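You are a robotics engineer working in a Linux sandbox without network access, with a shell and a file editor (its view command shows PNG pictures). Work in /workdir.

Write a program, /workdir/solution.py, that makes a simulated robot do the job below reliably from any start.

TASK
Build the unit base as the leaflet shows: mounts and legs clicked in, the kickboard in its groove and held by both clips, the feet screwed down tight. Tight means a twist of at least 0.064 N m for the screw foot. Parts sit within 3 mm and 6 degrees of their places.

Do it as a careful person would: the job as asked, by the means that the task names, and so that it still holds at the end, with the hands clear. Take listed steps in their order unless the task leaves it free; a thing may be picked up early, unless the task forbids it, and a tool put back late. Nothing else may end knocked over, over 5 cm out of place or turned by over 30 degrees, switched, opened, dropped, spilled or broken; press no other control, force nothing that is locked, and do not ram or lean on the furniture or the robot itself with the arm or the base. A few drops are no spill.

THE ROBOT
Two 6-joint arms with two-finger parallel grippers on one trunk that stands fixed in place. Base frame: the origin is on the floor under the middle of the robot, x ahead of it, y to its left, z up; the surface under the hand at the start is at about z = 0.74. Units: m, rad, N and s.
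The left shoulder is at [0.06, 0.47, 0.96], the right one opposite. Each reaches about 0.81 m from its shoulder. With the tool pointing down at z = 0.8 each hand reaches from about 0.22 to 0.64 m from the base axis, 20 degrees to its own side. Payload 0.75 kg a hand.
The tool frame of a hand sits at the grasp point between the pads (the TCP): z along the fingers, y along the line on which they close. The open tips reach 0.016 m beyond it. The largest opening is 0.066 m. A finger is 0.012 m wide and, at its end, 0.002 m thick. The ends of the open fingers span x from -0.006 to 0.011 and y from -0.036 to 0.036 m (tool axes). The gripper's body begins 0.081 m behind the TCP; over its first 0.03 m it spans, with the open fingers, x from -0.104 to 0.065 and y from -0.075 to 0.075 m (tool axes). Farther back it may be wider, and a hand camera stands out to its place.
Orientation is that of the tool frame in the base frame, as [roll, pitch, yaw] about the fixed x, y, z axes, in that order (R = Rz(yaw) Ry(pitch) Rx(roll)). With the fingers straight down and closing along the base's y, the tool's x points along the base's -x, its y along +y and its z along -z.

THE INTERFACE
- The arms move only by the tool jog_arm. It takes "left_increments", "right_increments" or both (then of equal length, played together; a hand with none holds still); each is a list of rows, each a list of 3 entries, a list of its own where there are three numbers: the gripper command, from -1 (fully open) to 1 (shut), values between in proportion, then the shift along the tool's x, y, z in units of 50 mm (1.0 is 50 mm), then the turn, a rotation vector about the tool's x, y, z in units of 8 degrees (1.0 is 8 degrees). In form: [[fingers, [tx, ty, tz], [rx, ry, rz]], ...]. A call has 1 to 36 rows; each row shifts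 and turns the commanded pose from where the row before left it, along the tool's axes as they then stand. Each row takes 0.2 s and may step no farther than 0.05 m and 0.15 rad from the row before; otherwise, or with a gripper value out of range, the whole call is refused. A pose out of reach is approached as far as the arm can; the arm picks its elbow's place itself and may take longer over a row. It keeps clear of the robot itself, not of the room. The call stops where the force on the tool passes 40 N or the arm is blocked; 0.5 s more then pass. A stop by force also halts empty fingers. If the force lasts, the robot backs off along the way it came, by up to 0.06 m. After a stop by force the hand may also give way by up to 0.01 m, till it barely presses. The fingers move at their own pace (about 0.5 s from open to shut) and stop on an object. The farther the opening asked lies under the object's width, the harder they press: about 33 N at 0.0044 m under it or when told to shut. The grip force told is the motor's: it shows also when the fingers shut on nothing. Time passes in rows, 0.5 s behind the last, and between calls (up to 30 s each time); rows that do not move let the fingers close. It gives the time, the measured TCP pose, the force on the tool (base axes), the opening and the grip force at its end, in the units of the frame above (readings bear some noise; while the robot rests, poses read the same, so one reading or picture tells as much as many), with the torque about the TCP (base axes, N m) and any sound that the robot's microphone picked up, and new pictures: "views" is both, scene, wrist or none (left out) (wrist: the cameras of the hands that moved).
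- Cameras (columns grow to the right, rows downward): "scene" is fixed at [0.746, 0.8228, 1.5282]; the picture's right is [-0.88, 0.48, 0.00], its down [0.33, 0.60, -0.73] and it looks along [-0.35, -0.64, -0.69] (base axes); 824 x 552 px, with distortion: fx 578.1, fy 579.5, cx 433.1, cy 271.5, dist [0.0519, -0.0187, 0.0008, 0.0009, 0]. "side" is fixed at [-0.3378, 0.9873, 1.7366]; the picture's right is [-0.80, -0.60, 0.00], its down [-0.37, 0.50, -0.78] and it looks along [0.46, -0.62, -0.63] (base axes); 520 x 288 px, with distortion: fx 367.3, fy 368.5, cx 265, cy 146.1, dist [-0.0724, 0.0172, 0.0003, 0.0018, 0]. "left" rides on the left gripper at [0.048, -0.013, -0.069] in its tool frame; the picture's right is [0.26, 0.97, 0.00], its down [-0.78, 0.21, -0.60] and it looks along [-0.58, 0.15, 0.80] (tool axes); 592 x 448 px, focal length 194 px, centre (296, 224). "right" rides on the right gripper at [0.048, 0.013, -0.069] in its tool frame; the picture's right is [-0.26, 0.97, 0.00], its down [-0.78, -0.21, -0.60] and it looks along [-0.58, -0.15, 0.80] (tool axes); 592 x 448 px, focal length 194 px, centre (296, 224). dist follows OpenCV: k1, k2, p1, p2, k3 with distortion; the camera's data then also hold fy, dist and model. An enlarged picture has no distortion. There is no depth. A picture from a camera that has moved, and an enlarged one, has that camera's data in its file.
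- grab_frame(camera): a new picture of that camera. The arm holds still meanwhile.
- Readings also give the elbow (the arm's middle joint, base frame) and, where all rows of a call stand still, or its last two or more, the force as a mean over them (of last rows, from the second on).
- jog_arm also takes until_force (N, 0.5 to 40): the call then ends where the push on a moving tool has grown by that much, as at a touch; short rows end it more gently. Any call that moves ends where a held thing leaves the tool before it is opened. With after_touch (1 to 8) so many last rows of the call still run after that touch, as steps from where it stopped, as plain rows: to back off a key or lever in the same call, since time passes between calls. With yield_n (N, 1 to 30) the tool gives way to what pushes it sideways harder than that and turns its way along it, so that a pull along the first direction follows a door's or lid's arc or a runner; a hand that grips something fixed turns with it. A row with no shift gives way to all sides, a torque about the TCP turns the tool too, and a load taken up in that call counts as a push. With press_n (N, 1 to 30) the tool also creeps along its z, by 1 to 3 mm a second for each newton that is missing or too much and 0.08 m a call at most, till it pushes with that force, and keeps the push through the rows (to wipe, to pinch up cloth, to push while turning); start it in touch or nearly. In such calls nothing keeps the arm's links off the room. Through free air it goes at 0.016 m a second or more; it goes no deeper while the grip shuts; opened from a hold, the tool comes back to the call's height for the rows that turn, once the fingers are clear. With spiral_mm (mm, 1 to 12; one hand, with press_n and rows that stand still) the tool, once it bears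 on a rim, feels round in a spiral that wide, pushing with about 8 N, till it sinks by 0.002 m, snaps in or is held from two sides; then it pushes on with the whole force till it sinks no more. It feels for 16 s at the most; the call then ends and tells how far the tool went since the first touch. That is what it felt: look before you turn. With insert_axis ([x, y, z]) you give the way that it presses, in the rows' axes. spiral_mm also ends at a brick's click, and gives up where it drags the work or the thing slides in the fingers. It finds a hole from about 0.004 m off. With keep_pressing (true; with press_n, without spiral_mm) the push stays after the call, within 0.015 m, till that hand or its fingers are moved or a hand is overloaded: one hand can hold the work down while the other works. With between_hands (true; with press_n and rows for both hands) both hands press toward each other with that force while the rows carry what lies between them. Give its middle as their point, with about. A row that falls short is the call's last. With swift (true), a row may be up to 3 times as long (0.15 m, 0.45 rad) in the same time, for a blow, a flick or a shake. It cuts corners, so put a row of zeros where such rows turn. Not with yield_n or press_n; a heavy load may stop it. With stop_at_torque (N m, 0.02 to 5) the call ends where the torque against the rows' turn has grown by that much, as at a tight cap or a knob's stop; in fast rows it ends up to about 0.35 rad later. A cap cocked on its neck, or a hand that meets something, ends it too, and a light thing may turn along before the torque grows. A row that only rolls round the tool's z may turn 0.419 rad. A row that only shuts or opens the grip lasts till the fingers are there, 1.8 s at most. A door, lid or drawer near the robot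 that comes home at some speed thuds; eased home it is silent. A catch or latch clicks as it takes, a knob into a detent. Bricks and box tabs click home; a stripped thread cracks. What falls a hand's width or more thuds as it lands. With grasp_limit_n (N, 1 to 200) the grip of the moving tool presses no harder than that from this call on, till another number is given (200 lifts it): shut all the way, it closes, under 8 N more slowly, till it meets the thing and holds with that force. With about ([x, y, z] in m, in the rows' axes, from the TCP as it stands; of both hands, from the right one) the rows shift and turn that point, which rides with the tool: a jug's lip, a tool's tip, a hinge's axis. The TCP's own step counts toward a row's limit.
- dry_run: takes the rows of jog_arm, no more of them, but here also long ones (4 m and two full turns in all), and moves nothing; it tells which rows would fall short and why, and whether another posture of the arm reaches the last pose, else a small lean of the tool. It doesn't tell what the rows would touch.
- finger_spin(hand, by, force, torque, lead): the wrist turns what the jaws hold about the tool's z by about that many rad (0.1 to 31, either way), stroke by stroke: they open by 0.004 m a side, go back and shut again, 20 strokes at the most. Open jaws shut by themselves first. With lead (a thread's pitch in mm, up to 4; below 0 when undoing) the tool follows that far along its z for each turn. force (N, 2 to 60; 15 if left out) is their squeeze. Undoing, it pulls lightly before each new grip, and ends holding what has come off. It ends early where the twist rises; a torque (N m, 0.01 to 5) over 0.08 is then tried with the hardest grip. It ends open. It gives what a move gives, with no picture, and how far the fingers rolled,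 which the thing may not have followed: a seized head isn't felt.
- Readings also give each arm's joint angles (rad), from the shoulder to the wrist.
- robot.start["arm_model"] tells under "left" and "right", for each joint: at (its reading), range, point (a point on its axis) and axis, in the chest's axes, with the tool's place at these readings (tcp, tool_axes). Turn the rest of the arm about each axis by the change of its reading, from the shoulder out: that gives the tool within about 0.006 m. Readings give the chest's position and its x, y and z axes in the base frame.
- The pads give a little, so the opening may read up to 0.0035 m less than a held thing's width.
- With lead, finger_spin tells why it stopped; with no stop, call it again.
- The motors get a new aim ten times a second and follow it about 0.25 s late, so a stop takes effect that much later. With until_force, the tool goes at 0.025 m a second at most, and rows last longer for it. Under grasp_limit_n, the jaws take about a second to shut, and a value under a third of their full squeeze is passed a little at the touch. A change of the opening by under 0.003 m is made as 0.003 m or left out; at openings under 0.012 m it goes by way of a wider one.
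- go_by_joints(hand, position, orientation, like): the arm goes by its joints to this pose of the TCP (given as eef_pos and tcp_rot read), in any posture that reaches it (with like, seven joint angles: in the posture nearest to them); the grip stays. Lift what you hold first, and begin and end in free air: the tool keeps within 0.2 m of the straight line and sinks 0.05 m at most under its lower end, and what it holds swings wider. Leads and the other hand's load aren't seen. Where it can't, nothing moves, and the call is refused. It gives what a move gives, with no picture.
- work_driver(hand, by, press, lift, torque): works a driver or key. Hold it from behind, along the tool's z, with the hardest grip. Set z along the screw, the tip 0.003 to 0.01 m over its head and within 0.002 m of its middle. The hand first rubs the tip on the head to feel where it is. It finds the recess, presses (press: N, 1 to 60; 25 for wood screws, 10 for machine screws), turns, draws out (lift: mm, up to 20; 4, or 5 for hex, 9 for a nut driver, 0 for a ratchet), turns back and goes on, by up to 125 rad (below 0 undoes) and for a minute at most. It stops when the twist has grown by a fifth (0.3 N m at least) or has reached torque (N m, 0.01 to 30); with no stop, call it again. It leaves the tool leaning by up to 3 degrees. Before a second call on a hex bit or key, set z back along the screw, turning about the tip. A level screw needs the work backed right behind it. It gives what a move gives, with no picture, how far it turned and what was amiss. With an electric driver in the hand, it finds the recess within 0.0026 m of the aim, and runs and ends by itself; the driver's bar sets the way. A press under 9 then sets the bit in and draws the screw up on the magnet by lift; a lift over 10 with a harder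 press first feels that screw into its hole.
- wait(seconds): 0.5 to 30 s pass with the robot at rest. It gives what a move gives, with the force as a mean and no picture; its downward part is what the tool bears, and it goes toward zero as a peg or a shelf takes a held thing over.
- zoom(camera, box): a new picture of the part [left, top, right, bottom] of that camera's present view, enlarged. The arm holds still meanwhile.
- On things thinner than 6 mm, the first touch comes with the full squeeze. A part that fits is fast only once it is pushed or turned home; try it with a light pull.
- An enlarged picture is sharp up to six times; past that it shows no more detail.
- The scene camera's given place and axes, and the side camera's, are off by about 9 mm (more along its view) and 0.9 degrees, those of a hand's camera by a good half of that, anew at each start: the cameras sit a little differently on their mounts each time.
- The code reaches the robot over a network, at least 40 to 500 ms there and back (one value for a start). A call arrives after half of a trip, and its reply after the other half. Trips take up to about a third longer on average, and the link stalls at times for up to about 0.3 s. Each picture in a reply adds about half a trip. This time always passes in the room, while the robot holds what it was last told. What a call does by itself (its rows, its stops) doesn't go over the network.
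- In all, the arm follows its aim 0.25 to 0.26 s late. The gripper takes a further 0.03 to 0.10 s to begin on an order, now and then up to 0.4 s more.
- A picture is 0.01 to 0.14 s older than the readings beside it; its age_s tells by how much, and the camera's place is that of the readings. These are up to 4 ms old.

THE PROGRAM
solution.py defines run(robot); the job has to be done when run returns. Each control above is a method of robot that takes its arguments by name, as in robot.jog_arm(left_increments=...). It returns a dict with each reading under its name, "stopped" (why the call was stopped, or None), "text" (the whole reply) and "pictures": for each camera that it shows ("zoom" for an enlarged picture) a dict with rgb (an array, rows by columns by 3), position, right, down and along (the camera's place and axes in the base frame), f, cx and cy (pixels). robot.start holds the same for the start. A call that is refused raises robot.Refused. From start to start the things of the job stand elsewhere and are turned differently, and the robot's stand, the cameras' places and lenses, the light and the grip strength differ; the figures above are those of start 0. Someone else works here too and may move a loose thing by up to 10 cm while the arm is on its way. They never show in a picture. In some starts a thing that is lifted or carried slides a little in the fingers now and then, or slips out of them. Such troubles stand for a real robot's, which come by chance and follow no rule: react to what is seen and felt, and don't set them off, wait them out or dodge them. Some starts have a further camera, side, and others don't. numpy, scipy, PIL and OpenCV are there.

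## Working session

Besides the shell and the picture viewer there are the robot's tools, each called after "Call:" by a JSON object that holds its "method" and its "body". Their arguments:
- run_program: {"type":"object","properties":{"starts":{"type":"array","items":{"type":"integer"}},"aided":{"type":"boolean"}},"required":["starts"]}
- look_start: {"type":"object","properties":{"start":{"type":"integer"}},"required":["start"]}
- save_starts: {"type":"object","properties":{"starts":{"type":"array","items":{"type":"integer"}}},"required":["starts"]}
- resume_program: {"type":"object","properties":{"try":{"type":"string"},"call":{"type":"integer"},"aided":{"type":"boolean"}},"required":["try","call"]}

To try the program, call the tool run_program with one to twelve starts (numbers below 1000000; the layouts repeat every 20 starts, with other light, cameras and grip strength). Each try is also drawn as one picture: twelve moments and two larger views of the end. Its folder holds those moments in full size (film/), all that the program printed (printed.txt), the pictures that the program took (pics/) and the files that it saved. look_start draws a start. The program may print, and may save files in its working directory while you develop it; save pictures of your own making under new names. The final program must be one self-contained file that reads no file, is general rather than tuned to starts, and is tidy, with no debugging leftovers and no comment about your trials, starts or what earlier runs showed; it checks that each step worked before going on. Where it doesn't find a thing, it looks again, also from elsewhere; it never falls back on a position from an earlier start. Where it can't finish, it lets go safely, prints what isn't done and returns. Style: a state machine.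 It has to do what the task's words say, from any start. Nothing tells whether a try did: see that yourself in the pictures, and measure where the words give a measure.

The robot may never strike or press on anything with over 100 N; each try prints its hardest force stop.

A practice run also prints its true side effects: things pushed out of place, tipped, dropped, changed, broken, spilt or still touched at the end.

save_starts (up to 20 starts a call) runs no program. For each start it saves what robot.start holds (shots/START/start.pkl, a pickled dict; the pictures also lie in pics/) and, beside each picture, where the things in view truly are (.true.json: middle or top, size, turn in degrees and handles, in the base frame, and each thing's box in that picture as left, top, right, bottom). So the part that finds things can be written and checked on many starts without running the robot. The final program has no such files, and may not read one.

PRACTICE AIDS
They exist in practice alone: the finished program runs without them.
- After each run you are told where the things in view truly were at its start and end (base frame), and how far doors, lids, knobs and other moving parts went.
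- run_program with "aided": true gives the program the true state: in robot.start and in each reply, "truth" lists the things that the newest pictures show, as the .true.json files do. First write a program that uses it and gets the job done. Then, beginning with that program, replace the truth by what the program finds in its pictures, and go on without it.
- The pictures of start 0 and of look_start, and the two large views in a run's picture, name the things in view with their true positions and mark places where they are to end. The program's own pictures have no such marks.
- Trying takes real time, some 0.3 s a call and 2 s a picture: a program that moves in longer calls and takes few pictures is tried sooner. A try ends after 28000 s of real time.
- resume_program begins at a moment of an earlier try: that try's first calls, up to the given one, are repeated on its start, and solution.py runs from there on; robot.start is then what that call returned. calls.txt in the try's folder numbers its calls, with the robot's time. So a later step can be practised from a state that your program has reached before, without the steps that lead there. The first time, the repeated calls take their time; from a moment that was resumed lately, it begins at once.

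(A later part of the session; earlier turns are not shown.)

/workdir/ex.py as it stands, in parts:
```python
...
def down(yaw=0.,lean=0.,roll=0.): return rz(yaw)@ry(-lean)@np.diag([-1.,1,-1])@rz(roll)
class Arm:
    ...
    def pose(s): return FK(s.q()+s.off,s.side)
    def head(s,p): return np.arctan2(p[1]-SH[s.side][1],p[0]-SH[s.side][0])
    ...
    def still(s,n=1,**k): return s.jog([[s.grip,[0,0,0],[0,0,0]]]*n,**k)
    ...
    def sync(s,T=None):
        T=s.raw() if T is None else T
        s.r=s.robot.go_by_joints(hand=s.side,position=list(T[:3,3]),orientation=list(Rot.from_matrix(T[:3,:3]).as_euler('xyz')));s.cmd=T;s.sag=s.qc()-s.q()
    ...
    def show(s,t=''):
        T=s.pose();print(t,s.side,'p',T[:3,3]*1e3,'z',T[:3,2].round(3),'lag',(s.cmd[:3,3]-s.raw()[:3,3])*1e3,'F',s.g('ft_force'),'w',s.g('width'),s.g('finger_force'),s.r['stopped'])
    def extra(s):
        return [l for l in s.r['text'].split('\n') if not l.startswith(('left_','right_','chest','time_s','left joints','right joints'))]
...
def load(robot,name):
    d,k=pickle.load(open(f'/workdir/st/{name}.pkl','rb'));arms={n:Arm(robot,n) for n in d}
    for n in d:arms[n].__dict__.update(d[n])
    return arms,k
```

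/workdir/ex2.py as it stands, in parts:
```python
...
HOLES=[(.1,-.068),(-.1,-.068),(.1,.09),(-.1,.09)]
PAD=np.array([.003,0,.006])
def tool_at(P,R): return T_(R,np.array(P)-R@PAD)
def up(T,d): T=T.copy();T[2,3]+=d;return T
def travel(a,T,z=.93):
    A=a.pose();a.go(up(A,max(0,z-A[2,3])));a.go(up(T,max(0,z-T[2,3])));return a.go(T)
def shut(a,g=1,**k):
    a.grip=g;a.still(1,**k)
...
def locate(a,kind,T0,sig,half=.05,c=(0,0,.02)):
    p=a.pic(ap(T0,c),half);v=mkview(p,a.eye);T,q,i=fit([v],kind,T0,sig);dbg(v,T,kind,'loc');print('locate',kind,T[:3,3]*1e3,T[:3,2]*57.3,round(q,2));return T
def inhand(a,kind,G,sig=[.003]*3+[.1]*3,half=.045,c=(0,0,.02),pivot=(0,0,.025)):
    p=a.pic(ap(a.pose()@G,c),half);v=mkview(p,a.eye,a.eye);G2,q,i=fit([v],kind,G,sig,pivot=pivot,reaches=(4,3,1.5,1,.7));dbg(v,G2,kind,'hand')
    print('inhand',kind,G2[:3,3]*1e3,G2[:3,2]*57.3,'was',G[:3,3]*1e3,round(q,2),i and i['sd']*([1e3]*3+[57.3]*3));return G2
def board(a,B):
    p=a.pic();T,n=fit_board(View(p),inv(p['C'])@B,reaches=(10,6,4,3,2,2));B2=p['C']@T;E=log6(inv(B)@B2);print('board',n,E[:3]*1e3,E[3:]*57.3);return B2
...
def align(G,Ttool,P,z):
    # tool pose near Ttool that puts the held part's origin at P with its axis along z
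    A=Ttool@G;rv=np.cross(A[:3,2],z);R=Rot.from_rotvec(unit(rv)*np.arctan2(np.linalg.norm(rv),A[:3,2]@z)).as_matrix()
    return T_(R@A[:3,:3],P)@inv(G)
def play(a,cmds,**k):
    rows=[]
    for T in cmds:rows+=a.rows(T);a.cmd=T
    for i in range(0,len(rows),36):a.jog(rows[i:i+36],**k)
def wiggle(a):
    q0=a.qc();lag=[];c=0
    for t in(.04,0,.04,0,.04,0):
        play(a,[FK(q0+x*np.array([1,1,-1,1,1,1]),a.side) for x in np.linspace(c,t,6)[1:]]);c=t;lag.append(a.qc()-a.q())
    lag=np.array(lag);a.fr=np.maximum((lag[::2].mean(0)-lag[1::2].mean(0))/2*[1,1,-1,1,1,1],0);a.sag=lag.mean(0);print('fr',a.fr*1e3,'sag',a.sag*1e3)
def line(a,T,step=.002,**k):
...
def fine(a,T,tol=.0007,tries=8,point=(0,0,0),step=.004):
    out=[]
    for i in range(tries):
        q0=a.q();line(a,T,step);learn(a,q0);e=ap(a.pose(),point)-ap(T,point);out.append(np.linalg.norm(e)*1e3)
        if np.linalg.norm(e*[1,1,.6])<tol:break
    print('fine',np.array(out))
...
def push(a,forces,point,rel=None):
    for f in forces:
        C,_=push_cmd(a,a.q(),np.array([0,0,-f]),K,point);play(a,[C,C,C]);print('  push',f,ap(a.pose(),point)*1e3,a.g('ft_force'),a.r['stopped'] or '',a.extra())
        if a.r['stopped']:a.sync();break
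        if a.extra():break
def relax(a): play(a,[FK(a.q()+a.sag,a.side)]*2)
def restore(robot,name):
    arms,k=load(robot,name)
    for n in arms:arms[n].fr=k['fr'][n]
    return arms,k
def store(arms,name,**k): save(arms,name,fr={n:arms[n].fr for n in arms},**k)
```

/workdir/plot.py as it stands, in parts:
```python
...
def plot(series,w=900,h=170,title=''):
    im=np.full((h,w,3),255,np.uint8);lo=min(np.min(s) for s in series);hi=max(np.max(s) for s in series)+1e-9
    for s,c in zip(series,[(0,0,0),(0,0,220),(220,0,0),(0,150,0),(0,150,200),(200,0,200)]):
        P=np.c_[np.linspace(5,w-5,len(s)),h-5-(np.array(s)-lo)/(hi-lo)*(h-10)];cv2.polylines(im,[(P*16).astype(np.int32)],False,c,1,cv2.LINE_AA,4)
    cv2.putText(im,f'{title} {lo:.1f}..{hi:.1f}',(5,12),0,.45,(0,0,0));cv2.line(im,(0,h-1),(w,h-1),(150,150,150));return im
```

```bash
cd /workdir; python3 - <<'E'
import pickle,numpy as np
st=pickle.load(open('shots/0/start.pkl','rb'))
for h in('left','right'):
    m=st['arm_model'][h]
    print(h,[ (j['range']) for j in m['joints']] if 'joints' in m else m)
E
cat > solution.py <<'E'
import sys; sys.path.insert(0,'/workdir')
from ex2 import *
def run(robot):
    arms,k=restore(robot,'m1');L,R=arms.values();B=k['B'];a=L
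    M=B@T_(p=(*HOLES[1],-.0095));Rt=down(a.head(M[:3,3]))
    fine(a,tool_at(ap(M,(0,0,.026)),Rt),.001);shut(a);G=inv(a.pose())@M
    push(a,(15,20,25,30,35),G[:3,3]);relax(a);shut(a,-1);line(a,up(a.pose(),.04),.005)
    # second mount
    M=T_(p=(.478,.414,.7465));Rt=down(a.head(M[:3,3]));T=tool_at(ap(M,(0,0,.026)),Rt)
    travel(a,up(T,.05));a.still();M=locate(a,'mount',M,[.008]*3+[.02]*3);T=tool_at(ap(M,(0,0,.026)),Rt)
    fine(a,T,.001);shut(a);G=inv(a.pose())@M;line(a,up(a.pose(),.04),.004)
    H=B@T_(p=(*HOLES[0],0));T=align(G,T_(down(a.head(H[:3,3]))),H[:3,3],B[:3,2])
    travel(a,up(T,.025));a.still();G=inhand(a,'mount',G);B=board(a,B)
    H=B@T_(p=(*HOLES[0],0));T=align(G,a.pose(),H[:3,3],B[:3,2])
    fine(a,up(T,.004),.0005,point=G[:3,3]);line(a,up(T,-.009));print(ap(inv(H)@a.pose(),G[:3,3])*1e3)
    push(a,(15,20,25,30,35),G[:3,3]);print(ap(inv(H)@a.pose(),G[:3,3])*1e3);relax(a);shut(a,-1);line(a,up(a.pose(),.04),.005)
    B=board(a,B);travel(a,T_(down(),[.33,.45,1.]))
    store(arms,'m2',B=B)
    a=R;M=T_(p=(.366,-.128,.74));Rt=down(a.head(M[:3,3]));T=tool_at(ap(M,(0,0,.068)),Rt)
    a.sync();travel(a,up(T,.05));wiggle(a);a.still();M=locate(a,'leg',M,[.008]*3+[.02]*3,c=(0,0,.05));T=tool_at(ap(M,(0,0,.068)),Rt)
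    fine(a,T,.001);shut(a);a.show('leg');G=inv(a.pose())@M;line(a,up(a.pose(),.07),.004)
    H=B@T_(p=(*HOLES[0],.025));T=align(G,T_(down(a.head(H[:3,3]))),H[:3,3],B[:3,2])
    travel(a,up(T,.02),.9);a.still();G=inhand(a,'leg',G,c=(0,0,.05),pivot=(0,0,.068),half=.06);B=board(a,B)
    H=B@T_(p=(*HOLES[0],.025));T=align(G,a.pose(),H[:3,3],B[:3,2])
    fine(a,up(T,.004),.0005,point=G[:3,3]);line(a,up(T,-.012));print(ap(inv(H)@a.pose(),G[:3,3])*1e3,a.g('ft_force'),a.extra())
    push(a,(10,15,20,25,30,35),G[:3,3]);print(ap(inv(H)@a.pose(),G[:3,3])*1e3);relax(a);shut(a,-1);line(a,up(a.pose(),.04),.005)
    B=board(a,B);M=locate(a,'leg',B@T_(p=(*HOLES[0],.005)),[.004]*3+[.02]*3,c=(0,0,.05));print(ap(inv(B),M[:3,3]))
    store(arms,'l1',B=B)
E
```

```text
left {'at': [0.92066, 0.36687, 0.0, 1.18351, 0.00087, 1.61408, 0.91612], 'range': [[-3.05433, 3.05433], [-1.81514, 1.22173], [0.0, 0.0], [0.03491, 3.10669], [-3.05433, 3.05433], [-1.8326, 2.19911], [-3.05433, 3.05433]], 'point': [[0.06, 0.47, -0.0481], [0.06, 0.47, 0.0], [0.06, 0.47, 0.0], [0.1588, 0.3401, 0.2587], [0.2798, 0.181, 0.2628], [0.3404, 0.1014, 0.2648], [0.3388, 0.1032, 0.1601]], 'axis': [[0.0, 0.0, -1.0], [0.796, 0.6054, 0.0], [0.0, 0.0, 0.0], [0.796, 0.6054, 0.0], [-0.6052, 0.7958, -0.0205], [0.796, 0.6053, -0.0009], [0.0145, -0.0176, 0.9997]], 'slides': [False, False, False, False, False, False, False], 'tcp': [0.3375, 0.1049, 0.0651], 'tool_axes': [[-0.9999, 0.0036, 0.0138], [0.0038, 0.9998, 0.0175], [-0.0137, 0.0176, -0.9998]]}
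right {'at': [0.66776, -0.03892, 0.0, 1.63712, -0.0007, 1.56329, 0.67248], 'range': [[-3.05433, 3.05433], [-1.81514, 1.22173], [0.0, 0.0], [0.03491, 3.10669], [-3.05433, 3.05433], [-1.8326, 2.19911], [-3.05433, 3.05433]], 'point': [[0.06, -0.47, -0.048], [0.06, -0.47, 0.0], [0.06, -0.47, 0.0], [0.0976, -0.4404, 0.3021], [0.2546, -0.3166, 0.2966], [0.333, -0.2547, 0.2939], [0.3315, -0.256, 0.1891]], 'axis': [[0.0, 0.0, 1.0], [-0.6192, 0.7852, 0.0], [0.0, 0.0, 0.0], [-0.6192, 0.7852, 0.0], [0.7849, 0.619, -0.0274], [-0.6192, 0.7852, -0.0008], [-0.0152, -0.0129, -0.9998]], 'slides': [False, False, False, False, False, False, False], 'tcp': [0.3301, -0.2573, 0.0942], 'tool_axes': [[-0.9999, 0.0056, 0.0143], [0.0054, 0.9999, -0.013], [-0.0144, -0.0129, -0.9998]]}
```

Call:
{"method": "resume_program", "body": {"try": "011_start0", "call": 167}}

```text
start 0: the program ran to its end; ended at 326 s after 79 calls; force stops 0; side effects: none; picture: runs/013_start0/film.png
truly, at the start (base frame, m): unit floor middle [0.391, 0.105, 0.749], turned -90.0 degrees; kickboard middle [0.398, 0.316, 0.789], turned 178.0 degrees; kickboard clip middle [0.386, 0.453, 0.748], turned -15.0 degrees; kickboard clip middle [0.259, 0.396, 0.748], turned 172.0 degrees; leg mount middle [0.365, 0.593, 0.757], turned 29.0 degrees; unit leg middle [0.261, -0.11, 0.758], turned -125.0 degrees; screw foot middle [0.609, -0.205, 0.758], turned 141.0 degrees; leg mount middle [0.478, 0.414, 0.764], turned -92.0 degrees; unit leg middle [0.366, -0.128, 0.782], turned -105.0 degrees; screw foot middle [0.519, -0.376, 0.758], turned 63.0 degrees; leg mount middle [0.567, 0.496, 0.764], turned -92.0 degrees; unit leg middle [0.467, -0.109, 0.758], turned -126.0 degrees; screw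 foot middle [0.301, -0.334, 0.758], turned -62.0 degrees; leg mount middle [0.564, 0.41, 0.764], turned -92.0 degrees; unit leg middle [0.586, -0.113, 0.758], turned 15.0 degrees; screw foot middle [0.294, -0.255, 0.758], turned -175.0 degrees
truly, at the end (base frame, m): unit floor middle [0.391, 0.105, 0.749], turned -90.0 degrees; kickboard middle [0.398, 0.316, 0.789], turned 178.0 degrees; kickboard clip middle [0.386, 0.453, 0.748], turned -15.0 degrees; kickboard clip middle [0.259, 0.396, 0.748], turned 172.0 degrees; leg mount middle [0.323, 0.205, 0.765], turned -37.0 degrees; unit leg middle [0.261, -0.11, 0.758], turned -125.0 degrees; screw foot middle [0.609, -0.205, 0.758], turned 141.0 degrees; leg mount middle [0.323, 0.005, 0.765], turned -145.0 degrees; unit leg middle [0.323, 0.005, 0.805], turned -92.0 degrees; screw foot middle [0.519, -0.376, 0.758], turned 63.0 degrees; leg mount middle [0.567, 0.496, 0.764], turned -92.0 degrees; unit leg middle [0.467, -0.109, 0.758], turned -126.0 degrees; screw foot middle [0.301, -0.334, 0.758], turned -62.0 degrees; leg mount middle [0.564, 0.41, 0.764], turned -92.0 degrees; unit leg middle [0.586, -0.113, 0.758], turned 15.0 degrees; screw foot middle [0.294, -0.255, 0.758], turned -175.0 degrees
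fine [4.42 2.09 3.59 2.11 2.15 1.78 0.62]
  push 15 [324.18 204.67 748.18] [1.1, -0.7, 12.6]  []
  push 20 [324.36 204.99 748.19] [2.8, -0.9, 16.6]  []
  push 25 [324.36 204.99 748.1 ] [3.0, -2.8, 19.7]  []
  push 30 [324.68 204.71 747.23] [3.4, -3.6, 23.6]  ['heard: snap']
locate mount [480.67 410.25 748.79] [ 1.26  0.37 57.28] 0.98
fine [2.88 0.71]
inhand mount [ 4.02 -0.21 31.68] [ -0.93   0.44 -57.29] was [ 4.12  0.55 31.7 ] 0.99 [0.22 0.18 0.11 0.84 1.2  2.41]
board 112 [ 0.37 -0.9  -0.91] [ 0.11  0.15 -0.11]
fine [1.13 2.25 1.41 3.01 3.62 2.95 2.91 1.11]
[-0.48  0.47 -7.9 ]
  push 15 [323.49   4.59 748.21] [1.0, -2.7, 13.7]  []
  push 20 [323.75   4.23 747.07] [4.8, -7.1, 17.5]  ['heard: snap']
[-0.41  0.87 -9.73]
board 139 [-0.54  0.19  0.06] [-0.16 -0.06 -0.07]
fr [ 5.24 13.74  9.44  3.74  3.83  3.93] sag [  0.88 -20.16  -9.37  -0.49  -0.18  -1.79]
locate leg [ 363.65 -129.38  740.66] [-0.03  0.02 57.3 ] 0.99
fine [1.77 0.88]
leg right p [ 364.72 -127.01  815.45] z [-0.  0. -1.] lag [ 1.33  6.54 15.57] F [3.7, 2.7, -0.2] w 0.0308 33.0 None
inhand leg [ 2.53 -0.34 74.68] [ -0.27   0.48 -57.3 ] was [ 2.6  -0.91 74.79] 0.96 [0.26 0.16 0.27 0.17 0.22 3.69]
board 293 [ 0.79 -0.68  0.04] [ 0.31 -0.17 -0.02]
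fine [0.46]
[ -0.7    0.7  -12.95] [0.2, -0.2, 2.1] []
  push 10 [321.85   2.13 763.21] [-2.1, -4.1, 6.4]  []
  push 15 [322.88   3.01 761.89] [0.3, 0.5, 15.0]  ['heard: snap']
[  0.64   0.74 -20.24]
board 284 [-0.25  0.19  0.07] [-0.05  0.1  -0.07]
locate leg [323.08   4.32 762.08] [-0.41 -0.12 57.3 ] 0.87
[ 0.1  -0.07  0.  ]
```

```bash
cd /workdir
tail -3 runs/013_start0/calls.txt | cut -c1-200
cat > solution.py <<'E'
import sys; sys.path.insert(0,'/workdir')
from ex2 import *
import ex2
def run(robot):
    arms,k=restore(robot,'l1');L,R=arms.values();B=k['B'];a=R
    ex2.PAD[0]=.001
    M=T_(p=(.294,-.255,.74));Rt=down(a.head(M[:3,3]));T=tool_at(ap(M,(0,0,.028)),Rt)
    travel(a,up(T,.05));a.still();M=locate(a,'foot',M,[.008]*3+[.02]*3);T=tool_at(ap(M,(0,0,.028)),Rt)
    fine(a,T,.001);shut(a);a.show('foot');G=inv(a.pose())@M;line(a,up(a.pose(),.04),.004)
    H=B@T_(p=(*HOLES[0],.0895));T=align(G,T_(down(a.head(H[:3,3]))),H[:3,3],B[:3,2])
    travel(a,up(T,.02),.92);a.still();G=inhand(a,'foot',G);B=board(a,B)
    H=B@T_(p=(*HOLES[0],.0895));T=align(G,a.pose(),H[:3,3],B[:3,2])
    fine(a,up(T,.004),.0005,point=G[:3,3]);line(a,up(T,-.008));print(ap(inv(H)@a.pose(),G[:3,3])*1e3,a.g('ft_force'),a.extra())
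    push(a,(8,),G[:3,3]);print(ap(inv(H)@a.pose(),G[:3,3])*1e3)
    store(arms,'f0',B=B,G=G,H=H)
    for i in range(5):
        a.r=robot.finger_spin(hand='right',by=6.28,force=15,torque=.08,lead=3);print(a.r['time_s'],ap(inv(H)@a.pose(),G[:3,3])*1e3,a.g('ft_force'),a.g('wrist_torque'),a.g('width'),a.r['stopped'],a.extra())
        M=locate(a,'foot',a.pose()@G,[.004]*3+[.05]*3);print(ap(inv(H),M[:3,3])*1e3)
    print({k:v for k,v in a.r.items() if not k.startswith(('left','right','text','chest'))})
E
```

```text
244 325.5 s jog_arm
245 325.6 s grab_frame
246 325.6 s zoom
```

Call:
{"method": "resume_program", "body": {"try": "013_start0", "call": 246}}

```text
start 0: the program ran to its end; ended at 680 s after 35 calls; force stops 0; side effects: lg leg is still touched; lg foot is still touched; picture: runs/014_start0/film.png
truly, at the start (base frame, m): unit floor middle [0.391, 0.105, 0.749], turned -90.0 degrees; kickboard middle [0.398, 0.316, 0.789], turned 178.0 degrees; kickboard clip middle [0.386, 0.453, 0.748], turned -15.0 degrees; kickboard clip middle [0.259, 0.396, 0.748], turned 172.0 degrees; leg mount middle [0.365, 0.593, 0.757], turned 29.0 degrees; unit leg middle [0.261, -0.11, 0.758], turned -125.0 degrees; screw foot middle [0.609, -0.205, 0.758], turned 141.0 degrees; leg mount middle [0.478, 0.414, 0.764], turned -92.0 degrees; unit leg middle [0.366, -0.128, 0.782], turned -105.0 degrees; screw foot middle [0.519, -0.376, 0.758], turned 63.0 degrees; leg mount middle [0.567, 0.496, 0.764], turned -92.0 degrees; unit leg middle [0.467, -0.109, 0.758], turned -126.0 degrees; screw foot middle [0.301, -0.334, 0.758], turned -62.0 degrees; leg mount middle [0.564, 0.41, 0.764], turned -92.0 degrees; unit leg middle [0.586, -0.113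, 0.758], turned 15.0 degrees; screw foot middle [0.294, -0.255, 0.758], turned -175.0 degrees
truly, at the end (base frame, m): unit floor middle [0.393, 0.103, 0.749], turned -90.0 degrees; kickboard middle [0.398, 0.316, 0.789], turned 178.0 degrees; kickboard clip middle [0.386, 0.453, 0.748], turned -15.0 degrees; kickboard clip middle [0.259, 0.396, 0.748], turned 172.0 degrees; leg mount middle [0.324, 0.203, 0.765], turned -37.0 degrees; unit leg middle [0.261, -0.11, 0.758], turned -125.0 degrees; screw foot middle [0.609, -0.205, 0.758], turned 141.0 degrees; leg mount middle [0.325, 0.003, 0.765], turned -145.0 degrees; unit leg middle [0.325, 0.003, 0.805], turned -92.0 degrees; screw foot middle [0.519, -0.376, 0.758], turned 63.0 degrees; leg mount middle [0.567, 0.496, 0.764], turned -92.0 degrees; unit leg middle [0.467, -0.109, 0.758], turned -126.0 degrees; screw foot middle [0.301, -0.334, 0.758], turned -62.0 degrees; leg mount middle [0.564, 0.41, 0.764], turned -92.0 degrees; unit leg middle [0.586, -0.113, 0.758], turned 15.0 degrees; screw foot middle [0.325, 0.003, 0.855], turned 13.0 degrees
locate foot [ 291.82 -255.8   738.97] [-0.13  0.03 57.3 ] 0.88
fine [2.08 2.72 3.57 4.59 3.61 2.76 3.09 3.98]
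foot right p [ 294.86 -252.3   776.7 ] z [ 0.01  0.01 -1.  ] lag [7.21 5.81 9.93] F [-1.7, -2.3, -0.1] w 0.0482 32.8 None
inhand foot [ 4.35  0.56 36.23] [ -0.79  -1.27 -57.28] was [ 4.91 -0.56 37.69] 0.9 [0.13 0.1  0.31 0.85 1.02 3.35]
board 310 [-0.22 -0.41 -0.09] [ 0.02 -0.08  0.06]
fine [4.31 0.52]
[-0.11 -0.16 -8.42] [3.7, 2.0, 5.6] []
  push 8 [321.47   4.31 838.06] [4.8, 5.8, 13.4]  []
[-0.11  0.04 -8.54]
427.6 [ -3.18   2.41 -24.07] [-0.5, -0.8, 2.7] [-0.02, -0.02, 0.1] 0.0464 the arm has no room for the strokes ['fingers rolled: 2.653', 'strokes: 5', 'stopped: the arm has no room for the strokes']
locate foot [319.79  -3.32 824.3 ] [-4.49  7.11 56.68] 0.4
[  7.52  -1.69 -22.3 ]
496.7 [ -4.31   5.42 -48.77] [-0.8, 0.7, 1.6] [-0.01, 0.02, 0.1] 0.0656 None ['fingers rolled: 0.035', 'strokes: 3']
locate foot [326.36   4.88 801.65] [ 0.49  5.14 57.07] 0.32
[ -0.72   4.7  -44.97]
560.9 [ -4.13   6.31 -76.38] [2.3, 5.3, 0.2] [-0.04, 0.05, -0.07] 0.066 None ['fingers rolled: 0.052', 'strokes: 3']
locate foot [325.06   1.11 761.41] [-0.54  6.41 56.94] 0.42
[  3.03   3.16 -85.21]
641.5 [ -2.57   7.19 -81.48] [-4.9, -7.6, 1.5] [0.07, -0.07, 0.0] 0.066 None ['fingers rolled: 0.035', 'strokes: 3']
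locate foot [326.76   3.06 757.09] [-2.21  5.15 57.03] 0.46
[  1.07   4.83 -89.55]
679.8 [ -5.84   6.05 -75.67] [0.8, 2.3, 0.5] [-0.09, -0.07, 0.0] 0.0356 the arm has no room for the strokes ['fingers rolled: 0.07', 'strokes: 3', 'stopped: the arm has no room for the strokes']
locate foot [329.58   7.27 755.99] [ 0.28  3.23 57.21] 0.62
[ -3.15   7.62 -90.66]
{'stopped': 'the arm has no room for the strokes', 'time_s': 679.8, 'fingers rolled': 0.07, 'strokes': 3, 'pictures': {}}
```

```bash
cd /workdir; grep -n finger_spin runs/014_start0/calls.txt | head -2
cat > solution.py <<'E'
import sys; sys.path.insert(0,'/workdir')
from ex2 import *
import ex2
def tr(a,name='screw foot',near=(.323,.005)):
    r=a.robot.grab_frame(camera='scene');t=[t for t in r['truth'] if t['name']==name];t=min(t,key=lambda t:np.hypot(*(np.array(t['centre'][:2])-near)));return t
def roll(a,d,dz=0,step=.4,**k):
    n=int(np.ceil(abs(d)/step));rows=[[a.grip,[0,0,dz/n/.05],[0,0,d/n/np.radians(8)]]]*n;a.jog(rows,**k);a.cmd=a.cmd@T_(rz(d),(0,0,dz))
def run(robot):
    arms,k=restore(robot,'f0');L,R=arms.values();B=k['B'];a=R;G=k['G'];H=k['H']
    print(tr(a));relax(a);log=open('log.txt','w')
    for s in range(5):
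        shut(a,-1);roll(a,-2.6-a.q()[5]);
        t=tr(a);P=H[:3,3].copy();P[2]=t['centre'][2]+.010-.006
        fine(a,T_(a.pose()[:3,:3],P),.001);shut(a)
        for i in range(10):
            roll(a,.5,.0003);t=tr(a);print(s,round(a.q()[5],2),round(a.qc()[5]-a.q()[5],3),ap(inv(H)@a.pose(),(0,0,0))*1e3,a.g('ft_force'),a.g('wrist_torque'),t['centre'],t['yaw'],t['tilt'],a.extra(),file=log,flush=True)
            if a.r['stopped']:return
E
```

```text
272:272 427.6 s finger_spin
274:274 496.7 s finger_spin
```

Call:
{"method": "resume_program", "body": {"try": "014_start0", "call": 271, "aided": true}}

```text
start 0: the program ran to its end; ended at 471 s after 145 calls; force stops 0; side effects: lg foot is still touched; picture: runs/015_start0/film.png
truly, at the start (base frame, m): unit floor middle [0.391, 0.105, 0.749], turned -90.0 degrees; kickboard middle [0.398, 0.316, 0.789], turned 178.0 degrees; kickboard clip middle [0.386, 0.453, 0.748], turned -15.0 degrees; kickboard clip middle [0.259, 0.396, 0.748], turned 172.0 degrees; leg mount middle [0.365, 0.593, 0.757], turned 29.0 degrees; unit leg middle [0.261, -0.11, 0.758], turned -125.0 degrees; screw foot middle [0.609, -0.205, 0.758], turned 141.0 degrees; leg mount middle [0.478, 0.414, 0.764], turned -92.0 degrees; unit leg middle [0.366, -0.128, 0.782], turned -105.0 degrees; screw foot middle [0.519, -0.376, 0.758], turned 63.0 degrees; leg mount middle [0.567, 0.496, 0.764], turned -92.0 degrees; unit leg middle [0.467, -0.109, 0.758], turned -126.0 degrees; screw foot middle [0.301, -0.334, 0.758], turned -62.0 degrees; leg mount middle [0.564, 0.41, 0.764], turned -92.0 degrees; unit leg middle [0.586, -0.113, 0.758], turned 15.0 degrees; screw foot middle [0.294, -0.255, 0.758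], turned -175.0 degrees
truly, at the end (base frame, m): unit floor middle [0.377, 0.115, 0.749], turned -97.0 degrees; kickboard middle [0.398, 0.316, 0.789], turned 178.0 degrees; kickboard clip middle [0.386, 0.453, 0.748], turned -15.0 degrees; kickboard clip middle [0.259, 0.396, 0.748], turned 172.0 degrees; leg mount middle [0.322, 0.223, 0.765], turned -45.0 degrees; unit leg middle [0.261, -0.11, 0.758], turned -125.0 degrees; screw foot middle [0.609, -0.205, 0.758], turned 141.0 degrees; leg mount middle [0.297, 0.024, 0.765], turned -152.0 degrees; unit leg middle [0.297, 0.024, 0.805], turned -99.0 degrees; screw foot middle [0.519, -0.376, 0.758], turned 63.0 degrees; leg mount middle [0.567, 0.496, 0.764], turned -92.0 degrees; unit leg middle [0.47, -0.11, 0.758], turned -36.0 degrees; screw foot middle [0.301, -0.334, 0.758], turned -62.0 degrees; leg mount middle [0.564, 0.41, 0.764], turned -92.0 degrees; unit leg middle [0.586, -0.113, 0.758], turned 15.0 degrees; screw foot middle [0.297, 0.025, 0.845], turned -161.0 degrees
{'name': 'screw foot', 'centre': [0.322, 0.005, 0.857], 'size': [0.05, 0.05, 0.036], 'yaw': -157.0, 'tilt': 0, 'foot_top_z': [0.839, 0.875]}
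fine [3.65 2.05 1.96 3.62 1.5  3.19 1.07 1.02]
fine [2.77 1.63 1.42 1.52 2.4  2.66 1.19]
fine [3.15 2.14 1.13]
fine [1.64 0.54]
fine [3.04 2.6  3.53 2.79 1.07]
```

```bash
cd /workdir; cat runs/015_start0/log.txt
```

```text
0 -2.1 0.012 [ 0.54  1.3  14.16] [-2.7, -4.9, 1.0] [-0.42, -0.15, 0.06] [0.322, 0.005, 0.857] 176.0 0 []
0 -1.6 0.008 [ 2.2   0.76 13.75] [-2.0, -2.5, -0.1] [-1.08, 0.1, 0.08] [0.322, 0.004, 0.857] 147.0 1 []
0 -1.1 0.012 [ 2.87  0.09 13.27] [-3.9, -8.6, -0.7] [-0.8, 0.45, 0.09] [0.321, 0.004, 0.856] 119.0 0 []
0 -0.6 0.011 [ 3.02 -0.5  12.94] [-2.9, -5.8, -0.3] [-0.61, 0.85, 0.09] [0.321, 0.004, 0.856] 90.0 0 []
0 -0.1 0.011 [ 2.64 -0.94 12.64] [-3.3, -8.1, -0.7] [-0.38, 0.49, 0.12] [0.321, 0.004, 0.856] 61.0 0 []
0 0.4 0.013 [ 1.48 -0.19 12.13] [-2.3, -3.8, -0.8] [-0.18, 0.23, 0.13] [0.323, 0.005, 0.855] 33.0 0 []
0 0.9 0.016 [ 1.39 -0.06 11.72] [-3.5, -6.6, 1.0] [-0.41, -0.05, 0.09] [0.323, 0.004, 0.855] 4.0 0 []
0 1.4 0.012 [ 1.58 -0.14 11.67] [-2.7, -3.9, 0.2] [-1.01, 0.08, 0.09] [0.323, 0.004, 0.855] -24.0 0 []
0 1.9 0.013 [ 1.69 -0.55 11.16] [0.1, -0.1, 0.2] [-1.01, 0.55, 0.09] [0.323, 0.003, 0.854] -53.0 0 []
0 2.4 0.012 [ 1.5  -0.67 10.9 ] [-2.3, -5.3, 1.1] [-0.56, 0.67, 0.13] [0.322, 0.003, 0.854] -82.0 0 []
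1 -2.09 0.011 [ 1.47 -0.08 12.47] [0.4, 1.8, 0.3] [-0.93, -0.17, 0.08] [0.321, 0.004, 0.854] -110.0 0 []
1 -1.59 0.015 [ 2.39 -0.47 11.83] [-1.7, -3.2, 0.4] [-0.89, 0.18, 0.13] [0.321, 0.004, 0.854] -138.0 0 []
1 -1.09 0.013 [ 2.28 -1.02 11.64] [3.4, 4.4, -0.8] [-0.99, 0.9, 0.11] [0.32, 0.004, 0.853] -167.0 0 []
1 -0.59 0.015 [ 1.86 -1.32 11.26] [1.0, -0.3, -0.3] [-0.3, 0.39, 0.06] [0.32, 0.005, 0.853] 164.0 0 []
1 -0.09 0.015 [ 1.31 -1.14 10.79] [0.2, -0.6, 0.0] [-0.25, -0.01, 0.13] [0.321, 0.005, 0.853] 136.0 0 []
1 0.41 0.014 [ 1.18 -1.57 10.24] [0.6, 0.4, 0.1] [-0.62, -0.41, 0.06] [0.322, 0.005, 0.852] 107.0 0 []
1 0.91 0.014 [ 2.17 -2.32 10.25] [-2.7, -3.0, 0.0] [-0.98, -0.35, 0.09] [0.321, 0.004, 0.852] 79.0 0 []
1 1.41 0.017 [ 2.21 -2.62 10.08] [1.1, -0.5, -0.2] [-1.42, 0.31, 0.14] [0.321, 0.003, 0.852] 50.0 1 []
1 1.91 0.016 [ 1.92 -3.59  8.89] [1.7, 1.4, 0.8] [-1.13, 0.77, 0.12] [0.32, 0.003, 0.851] 21.0 0 []
1 2.4 0.019 [ 1.25 -3.95  8.56] [0.2, 0.0, -1.2] [-0.56, 0.52, 0.11] [0.319, 0.003, 0.851] -8.0 0 []
2 -2.09 0.017 [2.29 0.76 8.94] [0.9, 0.7, 4.0] [-0.89, -0.26, 0.04] [0.319, 0.003, 0.851] -36.0 0 []
2 -1.59 0.017 [3.79 0.31 8.32] [-1.0, -1.1, 5.5] [-0.9, 0.09, 0.15] [0.319, 0.003, 0.85] -64.0 0 []
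2 -1.09 0.02 [ 4.98 -0.66  8.03] [-1.8, -3.8, 7.0] [-0.56, 0.26, 0.14] [0.319, 0.003, 0.85] -93.0 0 []
2 -0.59 0.013 [ 4.63 -1.74  7.33] [0.6, 0.7, 8.0] [-0.37, 0.5, 0.09] [0.319, 0.004, 0.85] -122.0 0 []
2 -0.09 0.016 [ 3.88 -2.91  7.19] [-6.1, -9.2, 2.8] [-0.03, 0.03, 0.09] [0.32, 0.005, 0.849] -150.0 0 []
2 0.41 0.017 [ 2.9  -4.    6.66] [-1.7, -1.4, 4.5] [-0.67, -0.2, 0.07] [0.32, 0.005, 0.849] -179.0 0 []
2 0.91 0.018 [ 1.89 -5.31  6.14] [-2.0, -2.1, 2.9] [-1.17, -0.29, 0.09] [0.32, 0.005, 0.849] 153.0 0 []
2 1.41 0.019 [ 0.59 -5.82  5.44] [-2.3, -2.9, 1.1] [-1.1, 0.02, 0.12] [0.32, 0.004, 0.848] 125.0 0 []
2 1.91 0.019 [-0.16 -5.54  4.73] [-0.2, 3.1, 1.4] [-1.01, 0.5, 0.1] [0.319, 0.003, 0.848] 96.0 0 []
2 2.41 0.015 [-0.02 -4.45  4.53] [-0.7, -1.9, 0.3] [-0.48, 0.55, 0.1] [0.319, 0.002, 0.848] 67.0 0 []
3 -2.1 0.016 [2.82 1.74 5.37] [-1.0, -5.4, 4.7] [-0.2, -0.17, 0.12] [0.319, 0.002, 0.847] 39.0 0 []
3 -1.6 0.022 [4.91 1.46 4.88] [1.7, -0.1, 11.1] [-0.98, 0.09, 0.15] [0.319, 0.002, 0.847] 11.0 0 []
3 -1.1 0.017 [4.96 0.3  4.33] [-2.4, -5.9, 6.5] [-0.53, 0.31, 0.13] [0.319, 0.004, 0.847] -19.0 0 []
3 -0.6 0.023 [ 4.39 -1.11  4.09] [-0.4, -2.2, 7.5] [-0.51, 0.45, 0.15] [0.32, 0.005, 0.847] -47.0 0 []
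3 -0.1 0.02 [ 3.22 -2.55  3.33] [-2.4, -3.7, 4.0] [-0.24, 0.26, 0.13] [0.321, 0.007, 0.846] -76.0 0 []
3 0.4 0.017 [ 1.88 -4.07  3.13] [-2.1, -1.6, 5.9] [-0.36, 0.1, 0.11] [0.321, 0.007, 0.846] -104.0 0 []
3 0.9 0.019 [ 0.59 -5.2   2.66] [-1.1, 0.8, 4.8] [-1.13, -0.15, 0.06] [0.321, 0.006, 0.846] -132.0 0 []
3 1.37 0.049 [-1.92 -6.35  1.73] [-1.9, -4.1, 3.5] [-0.14, 0.0, 1.13] [0.32, 0.006, 0.845] -158.0 0 []
3 1.9 0.025 [ -7.28 -13.58   1.56] [-2.1, 1.4, -1.3] [-0.24, 0.28, 0.48] [0.321, 0.002, 0.845] -159.0 0 []
3 2.41 0.015 [ -9.03 -11.25   2.39] [2.4, 10.0, 3.8] [-0.26, -0.02, 0.22] [0.321, -0.012, 0.845] -158.0 0 []
4 -2.1 0.023 [ 1.84 -0.2   4.44] [1.5, 3.1, 1.0] [-1.06, -0.02, 0.13] [0.336, 0.005, 0.847] 32.0 0 []
4 -1.6 0.021 [ 0.53 -1.65  3.68] [3.1, 3.7, -1.0] [-0.85, 0.24, 0.18] [0.334, 0.0, 0.847] 4.0 0 []
4 -1.1 0.025 [ 0.25 -1.33  3.18] [4.0, 7.0, 1.8] [-0.76, 0.58, 0.18] [0.33, -0.006, 0.847] -24.0 0 []
4 -0.6 0.021 [1.25 0.03 3.16] [2.3, 2.2, 2.0] [-0.3, 0.36, 0.11] [0.325, -0.01, 0.846] -54.0 0 []
4 -0.09 0.018 [3.06 3.12 2.84] [3.6, 1.6, 1.5] [-0.15, 0.23, 0.12] [0.321, -0.012, 0.846] -83.0 0 []
4 0.41 0.02 [6.48 7.13 2.42] [-0.3, -4.1, -0.3] [0.02, -0.08, 0.11] [0.318, -0.011, 0.846] -111.0 0 []
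4 0.9 0.027 [8.84 7.42 2.13] [3.5, -1.2, 4.4] [-0.64, -0.05, 0.22] [0.315, -0.007, 0.845] -140.0 0 []
4 1.39 0.032 [8.28 6.92 2.13] [2.5, -3.2, 5.6] [-0.15, 0.2, 0.5] [0.311, 0.001, 0.845] -160.0 0 []
4 1.91 0.017 [7.28 4.56 2.24] [-1.8, -2.7, -0.3] [0.08, -0.01, -0.05] [0.297, 0.025, 0.845] -161.0 0 ['stopped in row 2 (right hand): the held thing left the tool; the commanded pose is now the measured one']
```

```bash
cd /workdir
cat > solution.py <<'E'
import sys; sys.path.insert(0,'/workdir')
from ex2 import *
def playq(a,Q,**k): play(a,[FK(q,a.side) for q in Q],**k)
def run(robot):
    arms,k=restore(robot,'l1');rng=np.random.default_rng(0);log=open('log.txt','w')
    for side,a in arms.items():
        for p,lean in(((.33,.3),0),((.45,.06),0),((.45,-.08),.6)):
            p=np.array([p[0],p[1]*(1 if side=='left' else -1),.93]);T=T_(down(a.head(p),lean,rng.uniform(-1,1)),p)
            a.go(T);qd=ik(p,T[:3,:3],side)-a.off;qe=ik(p-[0,0,.012],T[:3,:3],side)-a.off;s=np.where(qe-qd>=0,1,-1)
            for back,prof in((.035,(1,1,.5,.25,.12,0)),(.035,(1,0))):
                c=qd+a.sag+s*a.fr;out=[]
                for it in range(5):
                    playq(a,[c-s*np.array([.6,1,.8,.6,.6,.6])*back*t for t in prof]);e=qd-a.q();c=c+e;out.append(np.linalg.norm(a.pose()[:3,3]-p)*1e3)
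                    print('   ',e*1e3,file=log)
                c=c-e;p0=a.pose()[:3,3];a.still(5);cr=(a.pose()[:3,3]-p0)*1e3
                playq(a,[c+(qe-qd)*t for t in np.arange(1,7)/6])
                print(side,p,lean,len(prof),np.array(out),'creep',cr,'desc',(a.pose()[:3,3]-p)*1e3)
        a.go(T_(down(),[.33,SH[side][1],1.]))
E
```

```text
(no output)
```

Call:
{"method": "resume_program", "body": {"try": "013_start0", "call": 246}}

```text
start 0: the program ran to its end; ended at 478 s after 92 calls; force stops 0; side effects: none; picture: runs/016_start0/film.png
truly, at the start (base frame, m): unit floor middle [0.391, 0.105, 0.749], turned -90.0 degrees; kickboard middle [0.398, 0.316, 0.789], turned 178.0 degrees; kickboard clip middle [0.386, 0.453, 0.748], turned -15.0 degrees; kickboard clip middle [0.259, 0.396, 0.748], turned 172.0 degrees; leg mount middle [0.365, 0.593, 0.757], turned 29.0 degrees; unit leg middle [0.261, -0.11, 0.758], turned -125.0 degrees; screw foot middle [0.609, -0.205, 0.758], turned 141.0 degrees; leg mount middle [0.478, 0.414, 0.764], turned -92.0 degrees; unit leg middle [0.366, -0.128, 0.782], turned -105.0 degrees; screw foot middle [0.519, -0.376, 0.758], turned 63.0 degrees; leg mount middle [0.567, 0.496, 0.764], turned -92.0 degrees; unit leg middle [0.467, -0.109, 0.758], turned -126.0 degrees; screw foot middle [0.301, -0.334, 0.758], turned -62.0 degrees; leg mount middle [0.564, 0.41, 0.764], turned -92.0 degrees; unit leg middle [0.586, -0.113, 0.758], turned 15.0 degrees; screw foot middle [0.294, -0.255, 0.758], turned -175.0 degrees
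truly, at the end (base frame, m): unit floor middle [0.391, 0.105, 0.749], turned -90.0 degrees; kickboard middle [0.398, 0.316, 0.789], turned 178.0 degrees; kickboard clip middle [0.386, 0.453, 0.748], turned -15.0 degrees; kickboard clip middle [0.259, 0.396, 0.748], turned 172.0 degrees; leg mount middle [0.323, 0.205, 0.765], turned -37.0 degrees; unit leg middle [0.261, -0.11, 0.758], turned -125.0 degrees; screw foot middle [0.609, -0.205, 0.758], turned 141.0 degrees; leg mount middle [0.323, 0.005, 0.765], turned -145.0 degrees; unit leg middle [0.323, 0.005, 0.805], turned -92.0 degrees; screw foot middle [0.519, -0.376, 0.758], turned 63.0 degrees; leg mount middle [0.567, 0.496, 0.764], turned -92.0 degrees; unit leg middle [0.467, -0.109, 0.758], turned -126.0 degrees; screw foot middle [0.301, -0.334, 0.758], turned -62.0 degrees; leg mount middle [0.564, 0.41, 0.764], turned -92.0 degrees; unit leg middle [0.586, -0.113, 0.758], turned 15.0 degrees; screw foot middle [0.294, -0.255, 0.758], turned -175.0 degrees
left [0.33 0.3  0.93] 0 6 [6.88 1.2  0.76 1.25 0.52] creep [-0.08  0.17 -0.17] desc [  0.38  -0.44 -12.5 ]
left [0.33 0.3  0.93] 0 2 [6.52 2.08 1.51 2.33 1.45] creep [-0.06  0.38 -0.72] desc [  0.08  -0.28 -11.07]
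left [0.45 0.06 0.93] 0 6 [69.11 67.87 67.87 67.87 67.84] creep [0.01 0.09 0.1 ] desc [17.99 64.95 -8.29]
left [0.45 0.06 0.93] 0 2 [109.89  75.08  74.72  74.04  73.41] creep [-0.15  0.33  0.08] desc [ 43.31  57.03 -29.52]
left [ 0.45 -0.08  0.93] 0.6 6 [152.13 151.88 151.65 144.14 143.92] creep [ 0.13 -0.19  0.33] desc [ 86.14 113.1  -22.78]
left [ 0.45 -0.08  0.93] 0.6 2 [667.88 148.13 148.11 148.12 148.1 ] creep [ 0.03 -0.35  0.45] desc [ 35.92 136.24  44.69]
right [ 0.33 -0.3   0.93] 0 6 [6.14 1.33 0.62 0.55 0.54] creep [-0.15  0.18 -0.3 ] desc [ -1.59  -0.33 -12.19]
right [ 0.33 -0.3   0.93] 0 2 [6.21 2.04 1.08 0.81 0.61] creep [-0.95 -0.13 -1.15] desc [ -1.32  -0.75 -12.17]
right [ 0.45 -0.06  0.93] 0 6 [4.29 1.37 1.55 0.82 4.13] creep [-0.15  0.08  0.3 ] desc [-0.81  0.1  -9.48]
right [ 0.45 -0.06  0.93] 0 2 [6.75 2.42 6.48 4.13 1.12] creep [0.3  1.32 2.41] desc [-0.08  2.33 -8.46]
right [0.45 0.08 0.93] 0.6 6 [13.93  1.02  2.14  1.12  2.09] creep [-0.29  0.01 -0.41] desc [ -1.36   0.43 -12.41]
right [0.45 0.08 0.93] 0.6 2 [13.99  3.77  0.61  3.81  1.45] creep [-0.8   0.06 -3.57] desc [ -0.77  -0.85 -12.75]
```

```bash
cd /workdir; head -40 runs/016_start0/log.txt
```

```text
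    [-2.19  1.4  13.59 -1.15  4.45 -4.2 ]
    [-1.38 -1.93  2.08 -2.92  0.38 -5.63]
    [-2.81 -0.93 -0.55  6.32 -1.82  2.81]
    [-0.63  2.87  1.21  1.23 -1.59 -3.65]
    [ 3.85  0.42 -0.83 -4.58  2.86  7.3 ]
    [ -6.32   1.43  11.56   1.25   6.32 -12.5 ]
    [ 2.53 -1.77  8.46 -1.62 -8.48  6.  ]
    [ 4.33  1.3  -2.74  0.51  4.16  1.51]
    [-6.99 -4.75  1.48  0.99 -1.61 -5.95]
    [ 3.11  1.38  0.74  1.47  0.37 -0.02]
    [ -99.98  157.05 -315.42  -24.51  126.6     6.08]
    [ -99.97  158.89 -321.41  -22.51  144.36    4.23]
    [ -99.85  159.62 -322.86  -23.16  146.63    4.41]
    [ -99.85  159.62 -322.86  -23.16  146.63    4.41]
    [ -99.74  159.78 -323.12  -23.15  146.67    4.51]
    [-177.23 -147.13  386.01  -27.66 -248.21   48.38]
    [-126.5    29.16 -116.55   -5.42   49.67   35.15]
    [-125.53   27.59 -112.22   -6.76   45.02   34.2 ]
    [-124.88   -2.33  -60.82   -4.48   18.12   34.14]
    [-124.8    -5.21  -54.23   -1.97   13.58   33.48]
    [-236.52   89.72 -222.02   53.55   81.67   42.03]
    [-235.81   87.57 -217.82   51.91   78.11   43.66]
    [-235.57   87.59 -218.11   52.6    78.18   41.87]
    [-224.2    83.85 -216.11   56.11   78.55   45.16]
    [-224.4    83.89 -215.78   58.24   78.71   46.29]
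    [-1127.88   279.5   -735.98   -60.98   164.3     62.16]
    [-262.86  396.8  -594.66  392.67  231.39   44.55]
    [-263.21  396.27 -593.89  394.19  232.36   41.73]
    [-263.2   396.2  -593.25  394.06  231.99   41.95]
    [-263.3   396.   -592.8   394.5   231.85   41.63]
    [ -0.89 -13.74  -6.07  -3.5    8.14  -5.77]
    [1.75 0.75 1.91 1.63 0.2  8.81]
    [-1.51 -1.73 -0.12  2.27  1.44 -4.84]
    [-1.61 -0.94  2.56  1.1  -3.03  0.82]
    [-0.48 -0.   -0.29 -1.63 -1.04 -1.02]
    [ -1.11 -12.47  -7.51  -5.5    9.73   1.83]
    [ 0.15 -0.92  5.39  6.38 -2.92 -1.74]
    [ 0.9  -1.   -1.89 -4.69  1.24 -1.3 ]
    [ 1.35  0.15  1.24  1.37 -0.86  1.55]
    [ 0.3   2.8  -1.85  1.85  1.73  2.17]
```

```bash
cd /workdir; ls runs/009* runs/010* runs/008* | head -40; cat runs/010_start0/solution.py; cat plot.py; ls v
```

```text
runs/008_start0:
calls.txt
film
film.png
pics
printed.txt
solution.py

runs/009_start0:
calls.txt
d01_loc.jpg
d02_hand.jpg
d03_hand.jpg
d04_hand.jpg
d05_hand.jpg
d06_hand.jpg
d07_hand.jpg
film
film.png
pics
printed.txt
solution.py

runs/010_start0:
calls.txt
film
film.png
pics
printed.txt
solution.py
import sys; sys.path.insert(0,'/workdir')
from ex import *
def run(robot):
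    a=Arm(robot,'left');a.sync(T_(down(-.6,.1),[.43,.15,.87]));q0=a.qc();D=[]
    for j in (1,2,3,0):
        for c in np.r_[1:21,19:-21:-1,-19:1]*(2 if j<3 else 1):
            d=np.zeros(6);d[j]=c*1e-3;a.send(FK(q0+d,'left'));D.append(np.r_[d,q6(a.r,'left')-q0,a.q()-q0,a.g('ft_force')])
    np.save('/workdir/st/steps.npy',D)
import numpy as np,cv2
def plot(series,w=900,h=170,title=''):
    im=np.full((h,w,3),255,np.uint8);lo=min(np.min(s) for s in series);hi=max(np.max(s) for s in series)+1e-9
    for s,c in zip(series,[(0,0,0),(0,0,220),(220,0,0),(0,150,0),(0,150,200),(200,0,200)]):
        P=np.c_[np.linspace(5,w-5,len(s)),h-5-(np.array(s)-lo)/(hi-lo)*(h-10)];cv2.polylines(im,[(P*16).astype(np.int32)],False,c,1,cv2.LINE_AA,4)
    cv2.putText(im,f'{title} {lo:.1f}..{hi:.1f}',(5,12),0,.45,(0,0,0));cv2.line(im,(0,h-1),(w,h-1),(150,150,150));return im
a.jpg
a.png
b.png
c.jpg
```

```bash
cd /workdir; python3 - <<'E'
import numpy as np,cv2
from plot import plot
D=np.load('st/steps.npy')*1e3
ims=[plot([D[:,j],D[:,6+j]-D[0,6+j],D[:,12+j]-D[0,12+j]],w=1280,h=130,title='j%d'%j) for j in range(6)]
cv2.imwrite('v/a.png',np.vstack(ims))
E
```

```text
(no output)
```

View /workdir/v/a.png

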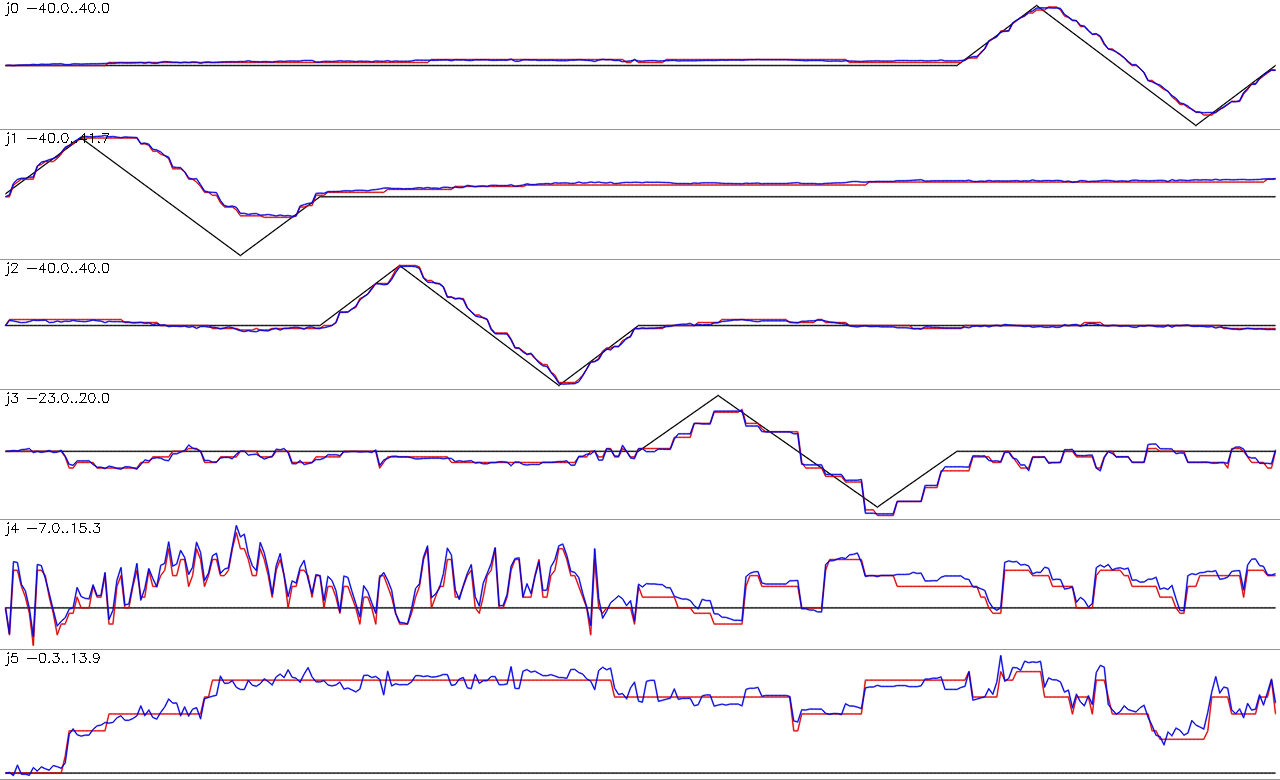

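```bash
cd /workdir; cat > solution.py <<'E'
import sys; sys.path.insert(0,'/workdir')
from ex2 import *
def playq(a,Q,**k): play(a,[FK(q,a.side) for q in Q],**k)
def run(robot):
    arms,k=restore(robot,'l1');rng=np.random.default_rng(0);log=open('log.txt','w')
    a=arms['right']
    for p,lean in(((.33,-.2),0),((.45,-.06),0),((.45,.08),.6)):
        p=np.array([p[0],p[1],.92]);T=T_(down(a.head(p),lean,.5),p)
        a.go(T);qd=ik(p,T[:3,:3],'right')-a.off;qe=ik(p-[0,0,.012],T[:3,:3],'right')-a.off;s=np.where(qe-qd>=0,1,-1)
        b=s*np.array([.02,.035,.028,.02,.02,.02]);b3=b*[1,1,1,0,0,0];r=np.array([0,0,0,0,0,.04])
        for name,prof in(('slow',[b,b,b*.5,b*.25,b*.12,0*b]),('big3',[b3,b3,b3*.5,b3*.25,b3*.12,0*b]),('roll',[b+r,b+r,b*.5+r,b*.25+r,b*.12+r,r,0*b]),('rollall',[b+3*r,b+2.5*r,b*.5+2*r,b*.25+1.5*r,b*.12+r,r/2,0*b]),('long',[b*2,b*1.5,b,b*.5,0*b])):
            c=qd+a.sag+s*a.fr;out=[];o2=[]
            for it in range(10):
                d=rng.uniform(-.0015,.0015,3);dq=ik(p+d,T[:3,:3],'right')-a.off-qd
                playq(a,[c+dq-x for x in prof]);E=a.pose();out.append(np.r_[E[:3,3]-p-d,Rot.from_matrix(E[:3,:3]@T[:3,:3].T).as_rotvec()]*1e3)
                playq(a,[c+dq+(qe-qd)*t/2 for t in np.arange(1,4)/3]);o2.append((a.pose()[:3,3]-E[:3,3])*1e3)
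            print(p[1],name,'sd',np.std(out,0),'desc',np.mean(o2,0),np.std(o2,0))
E
```

```text
(no output)
```

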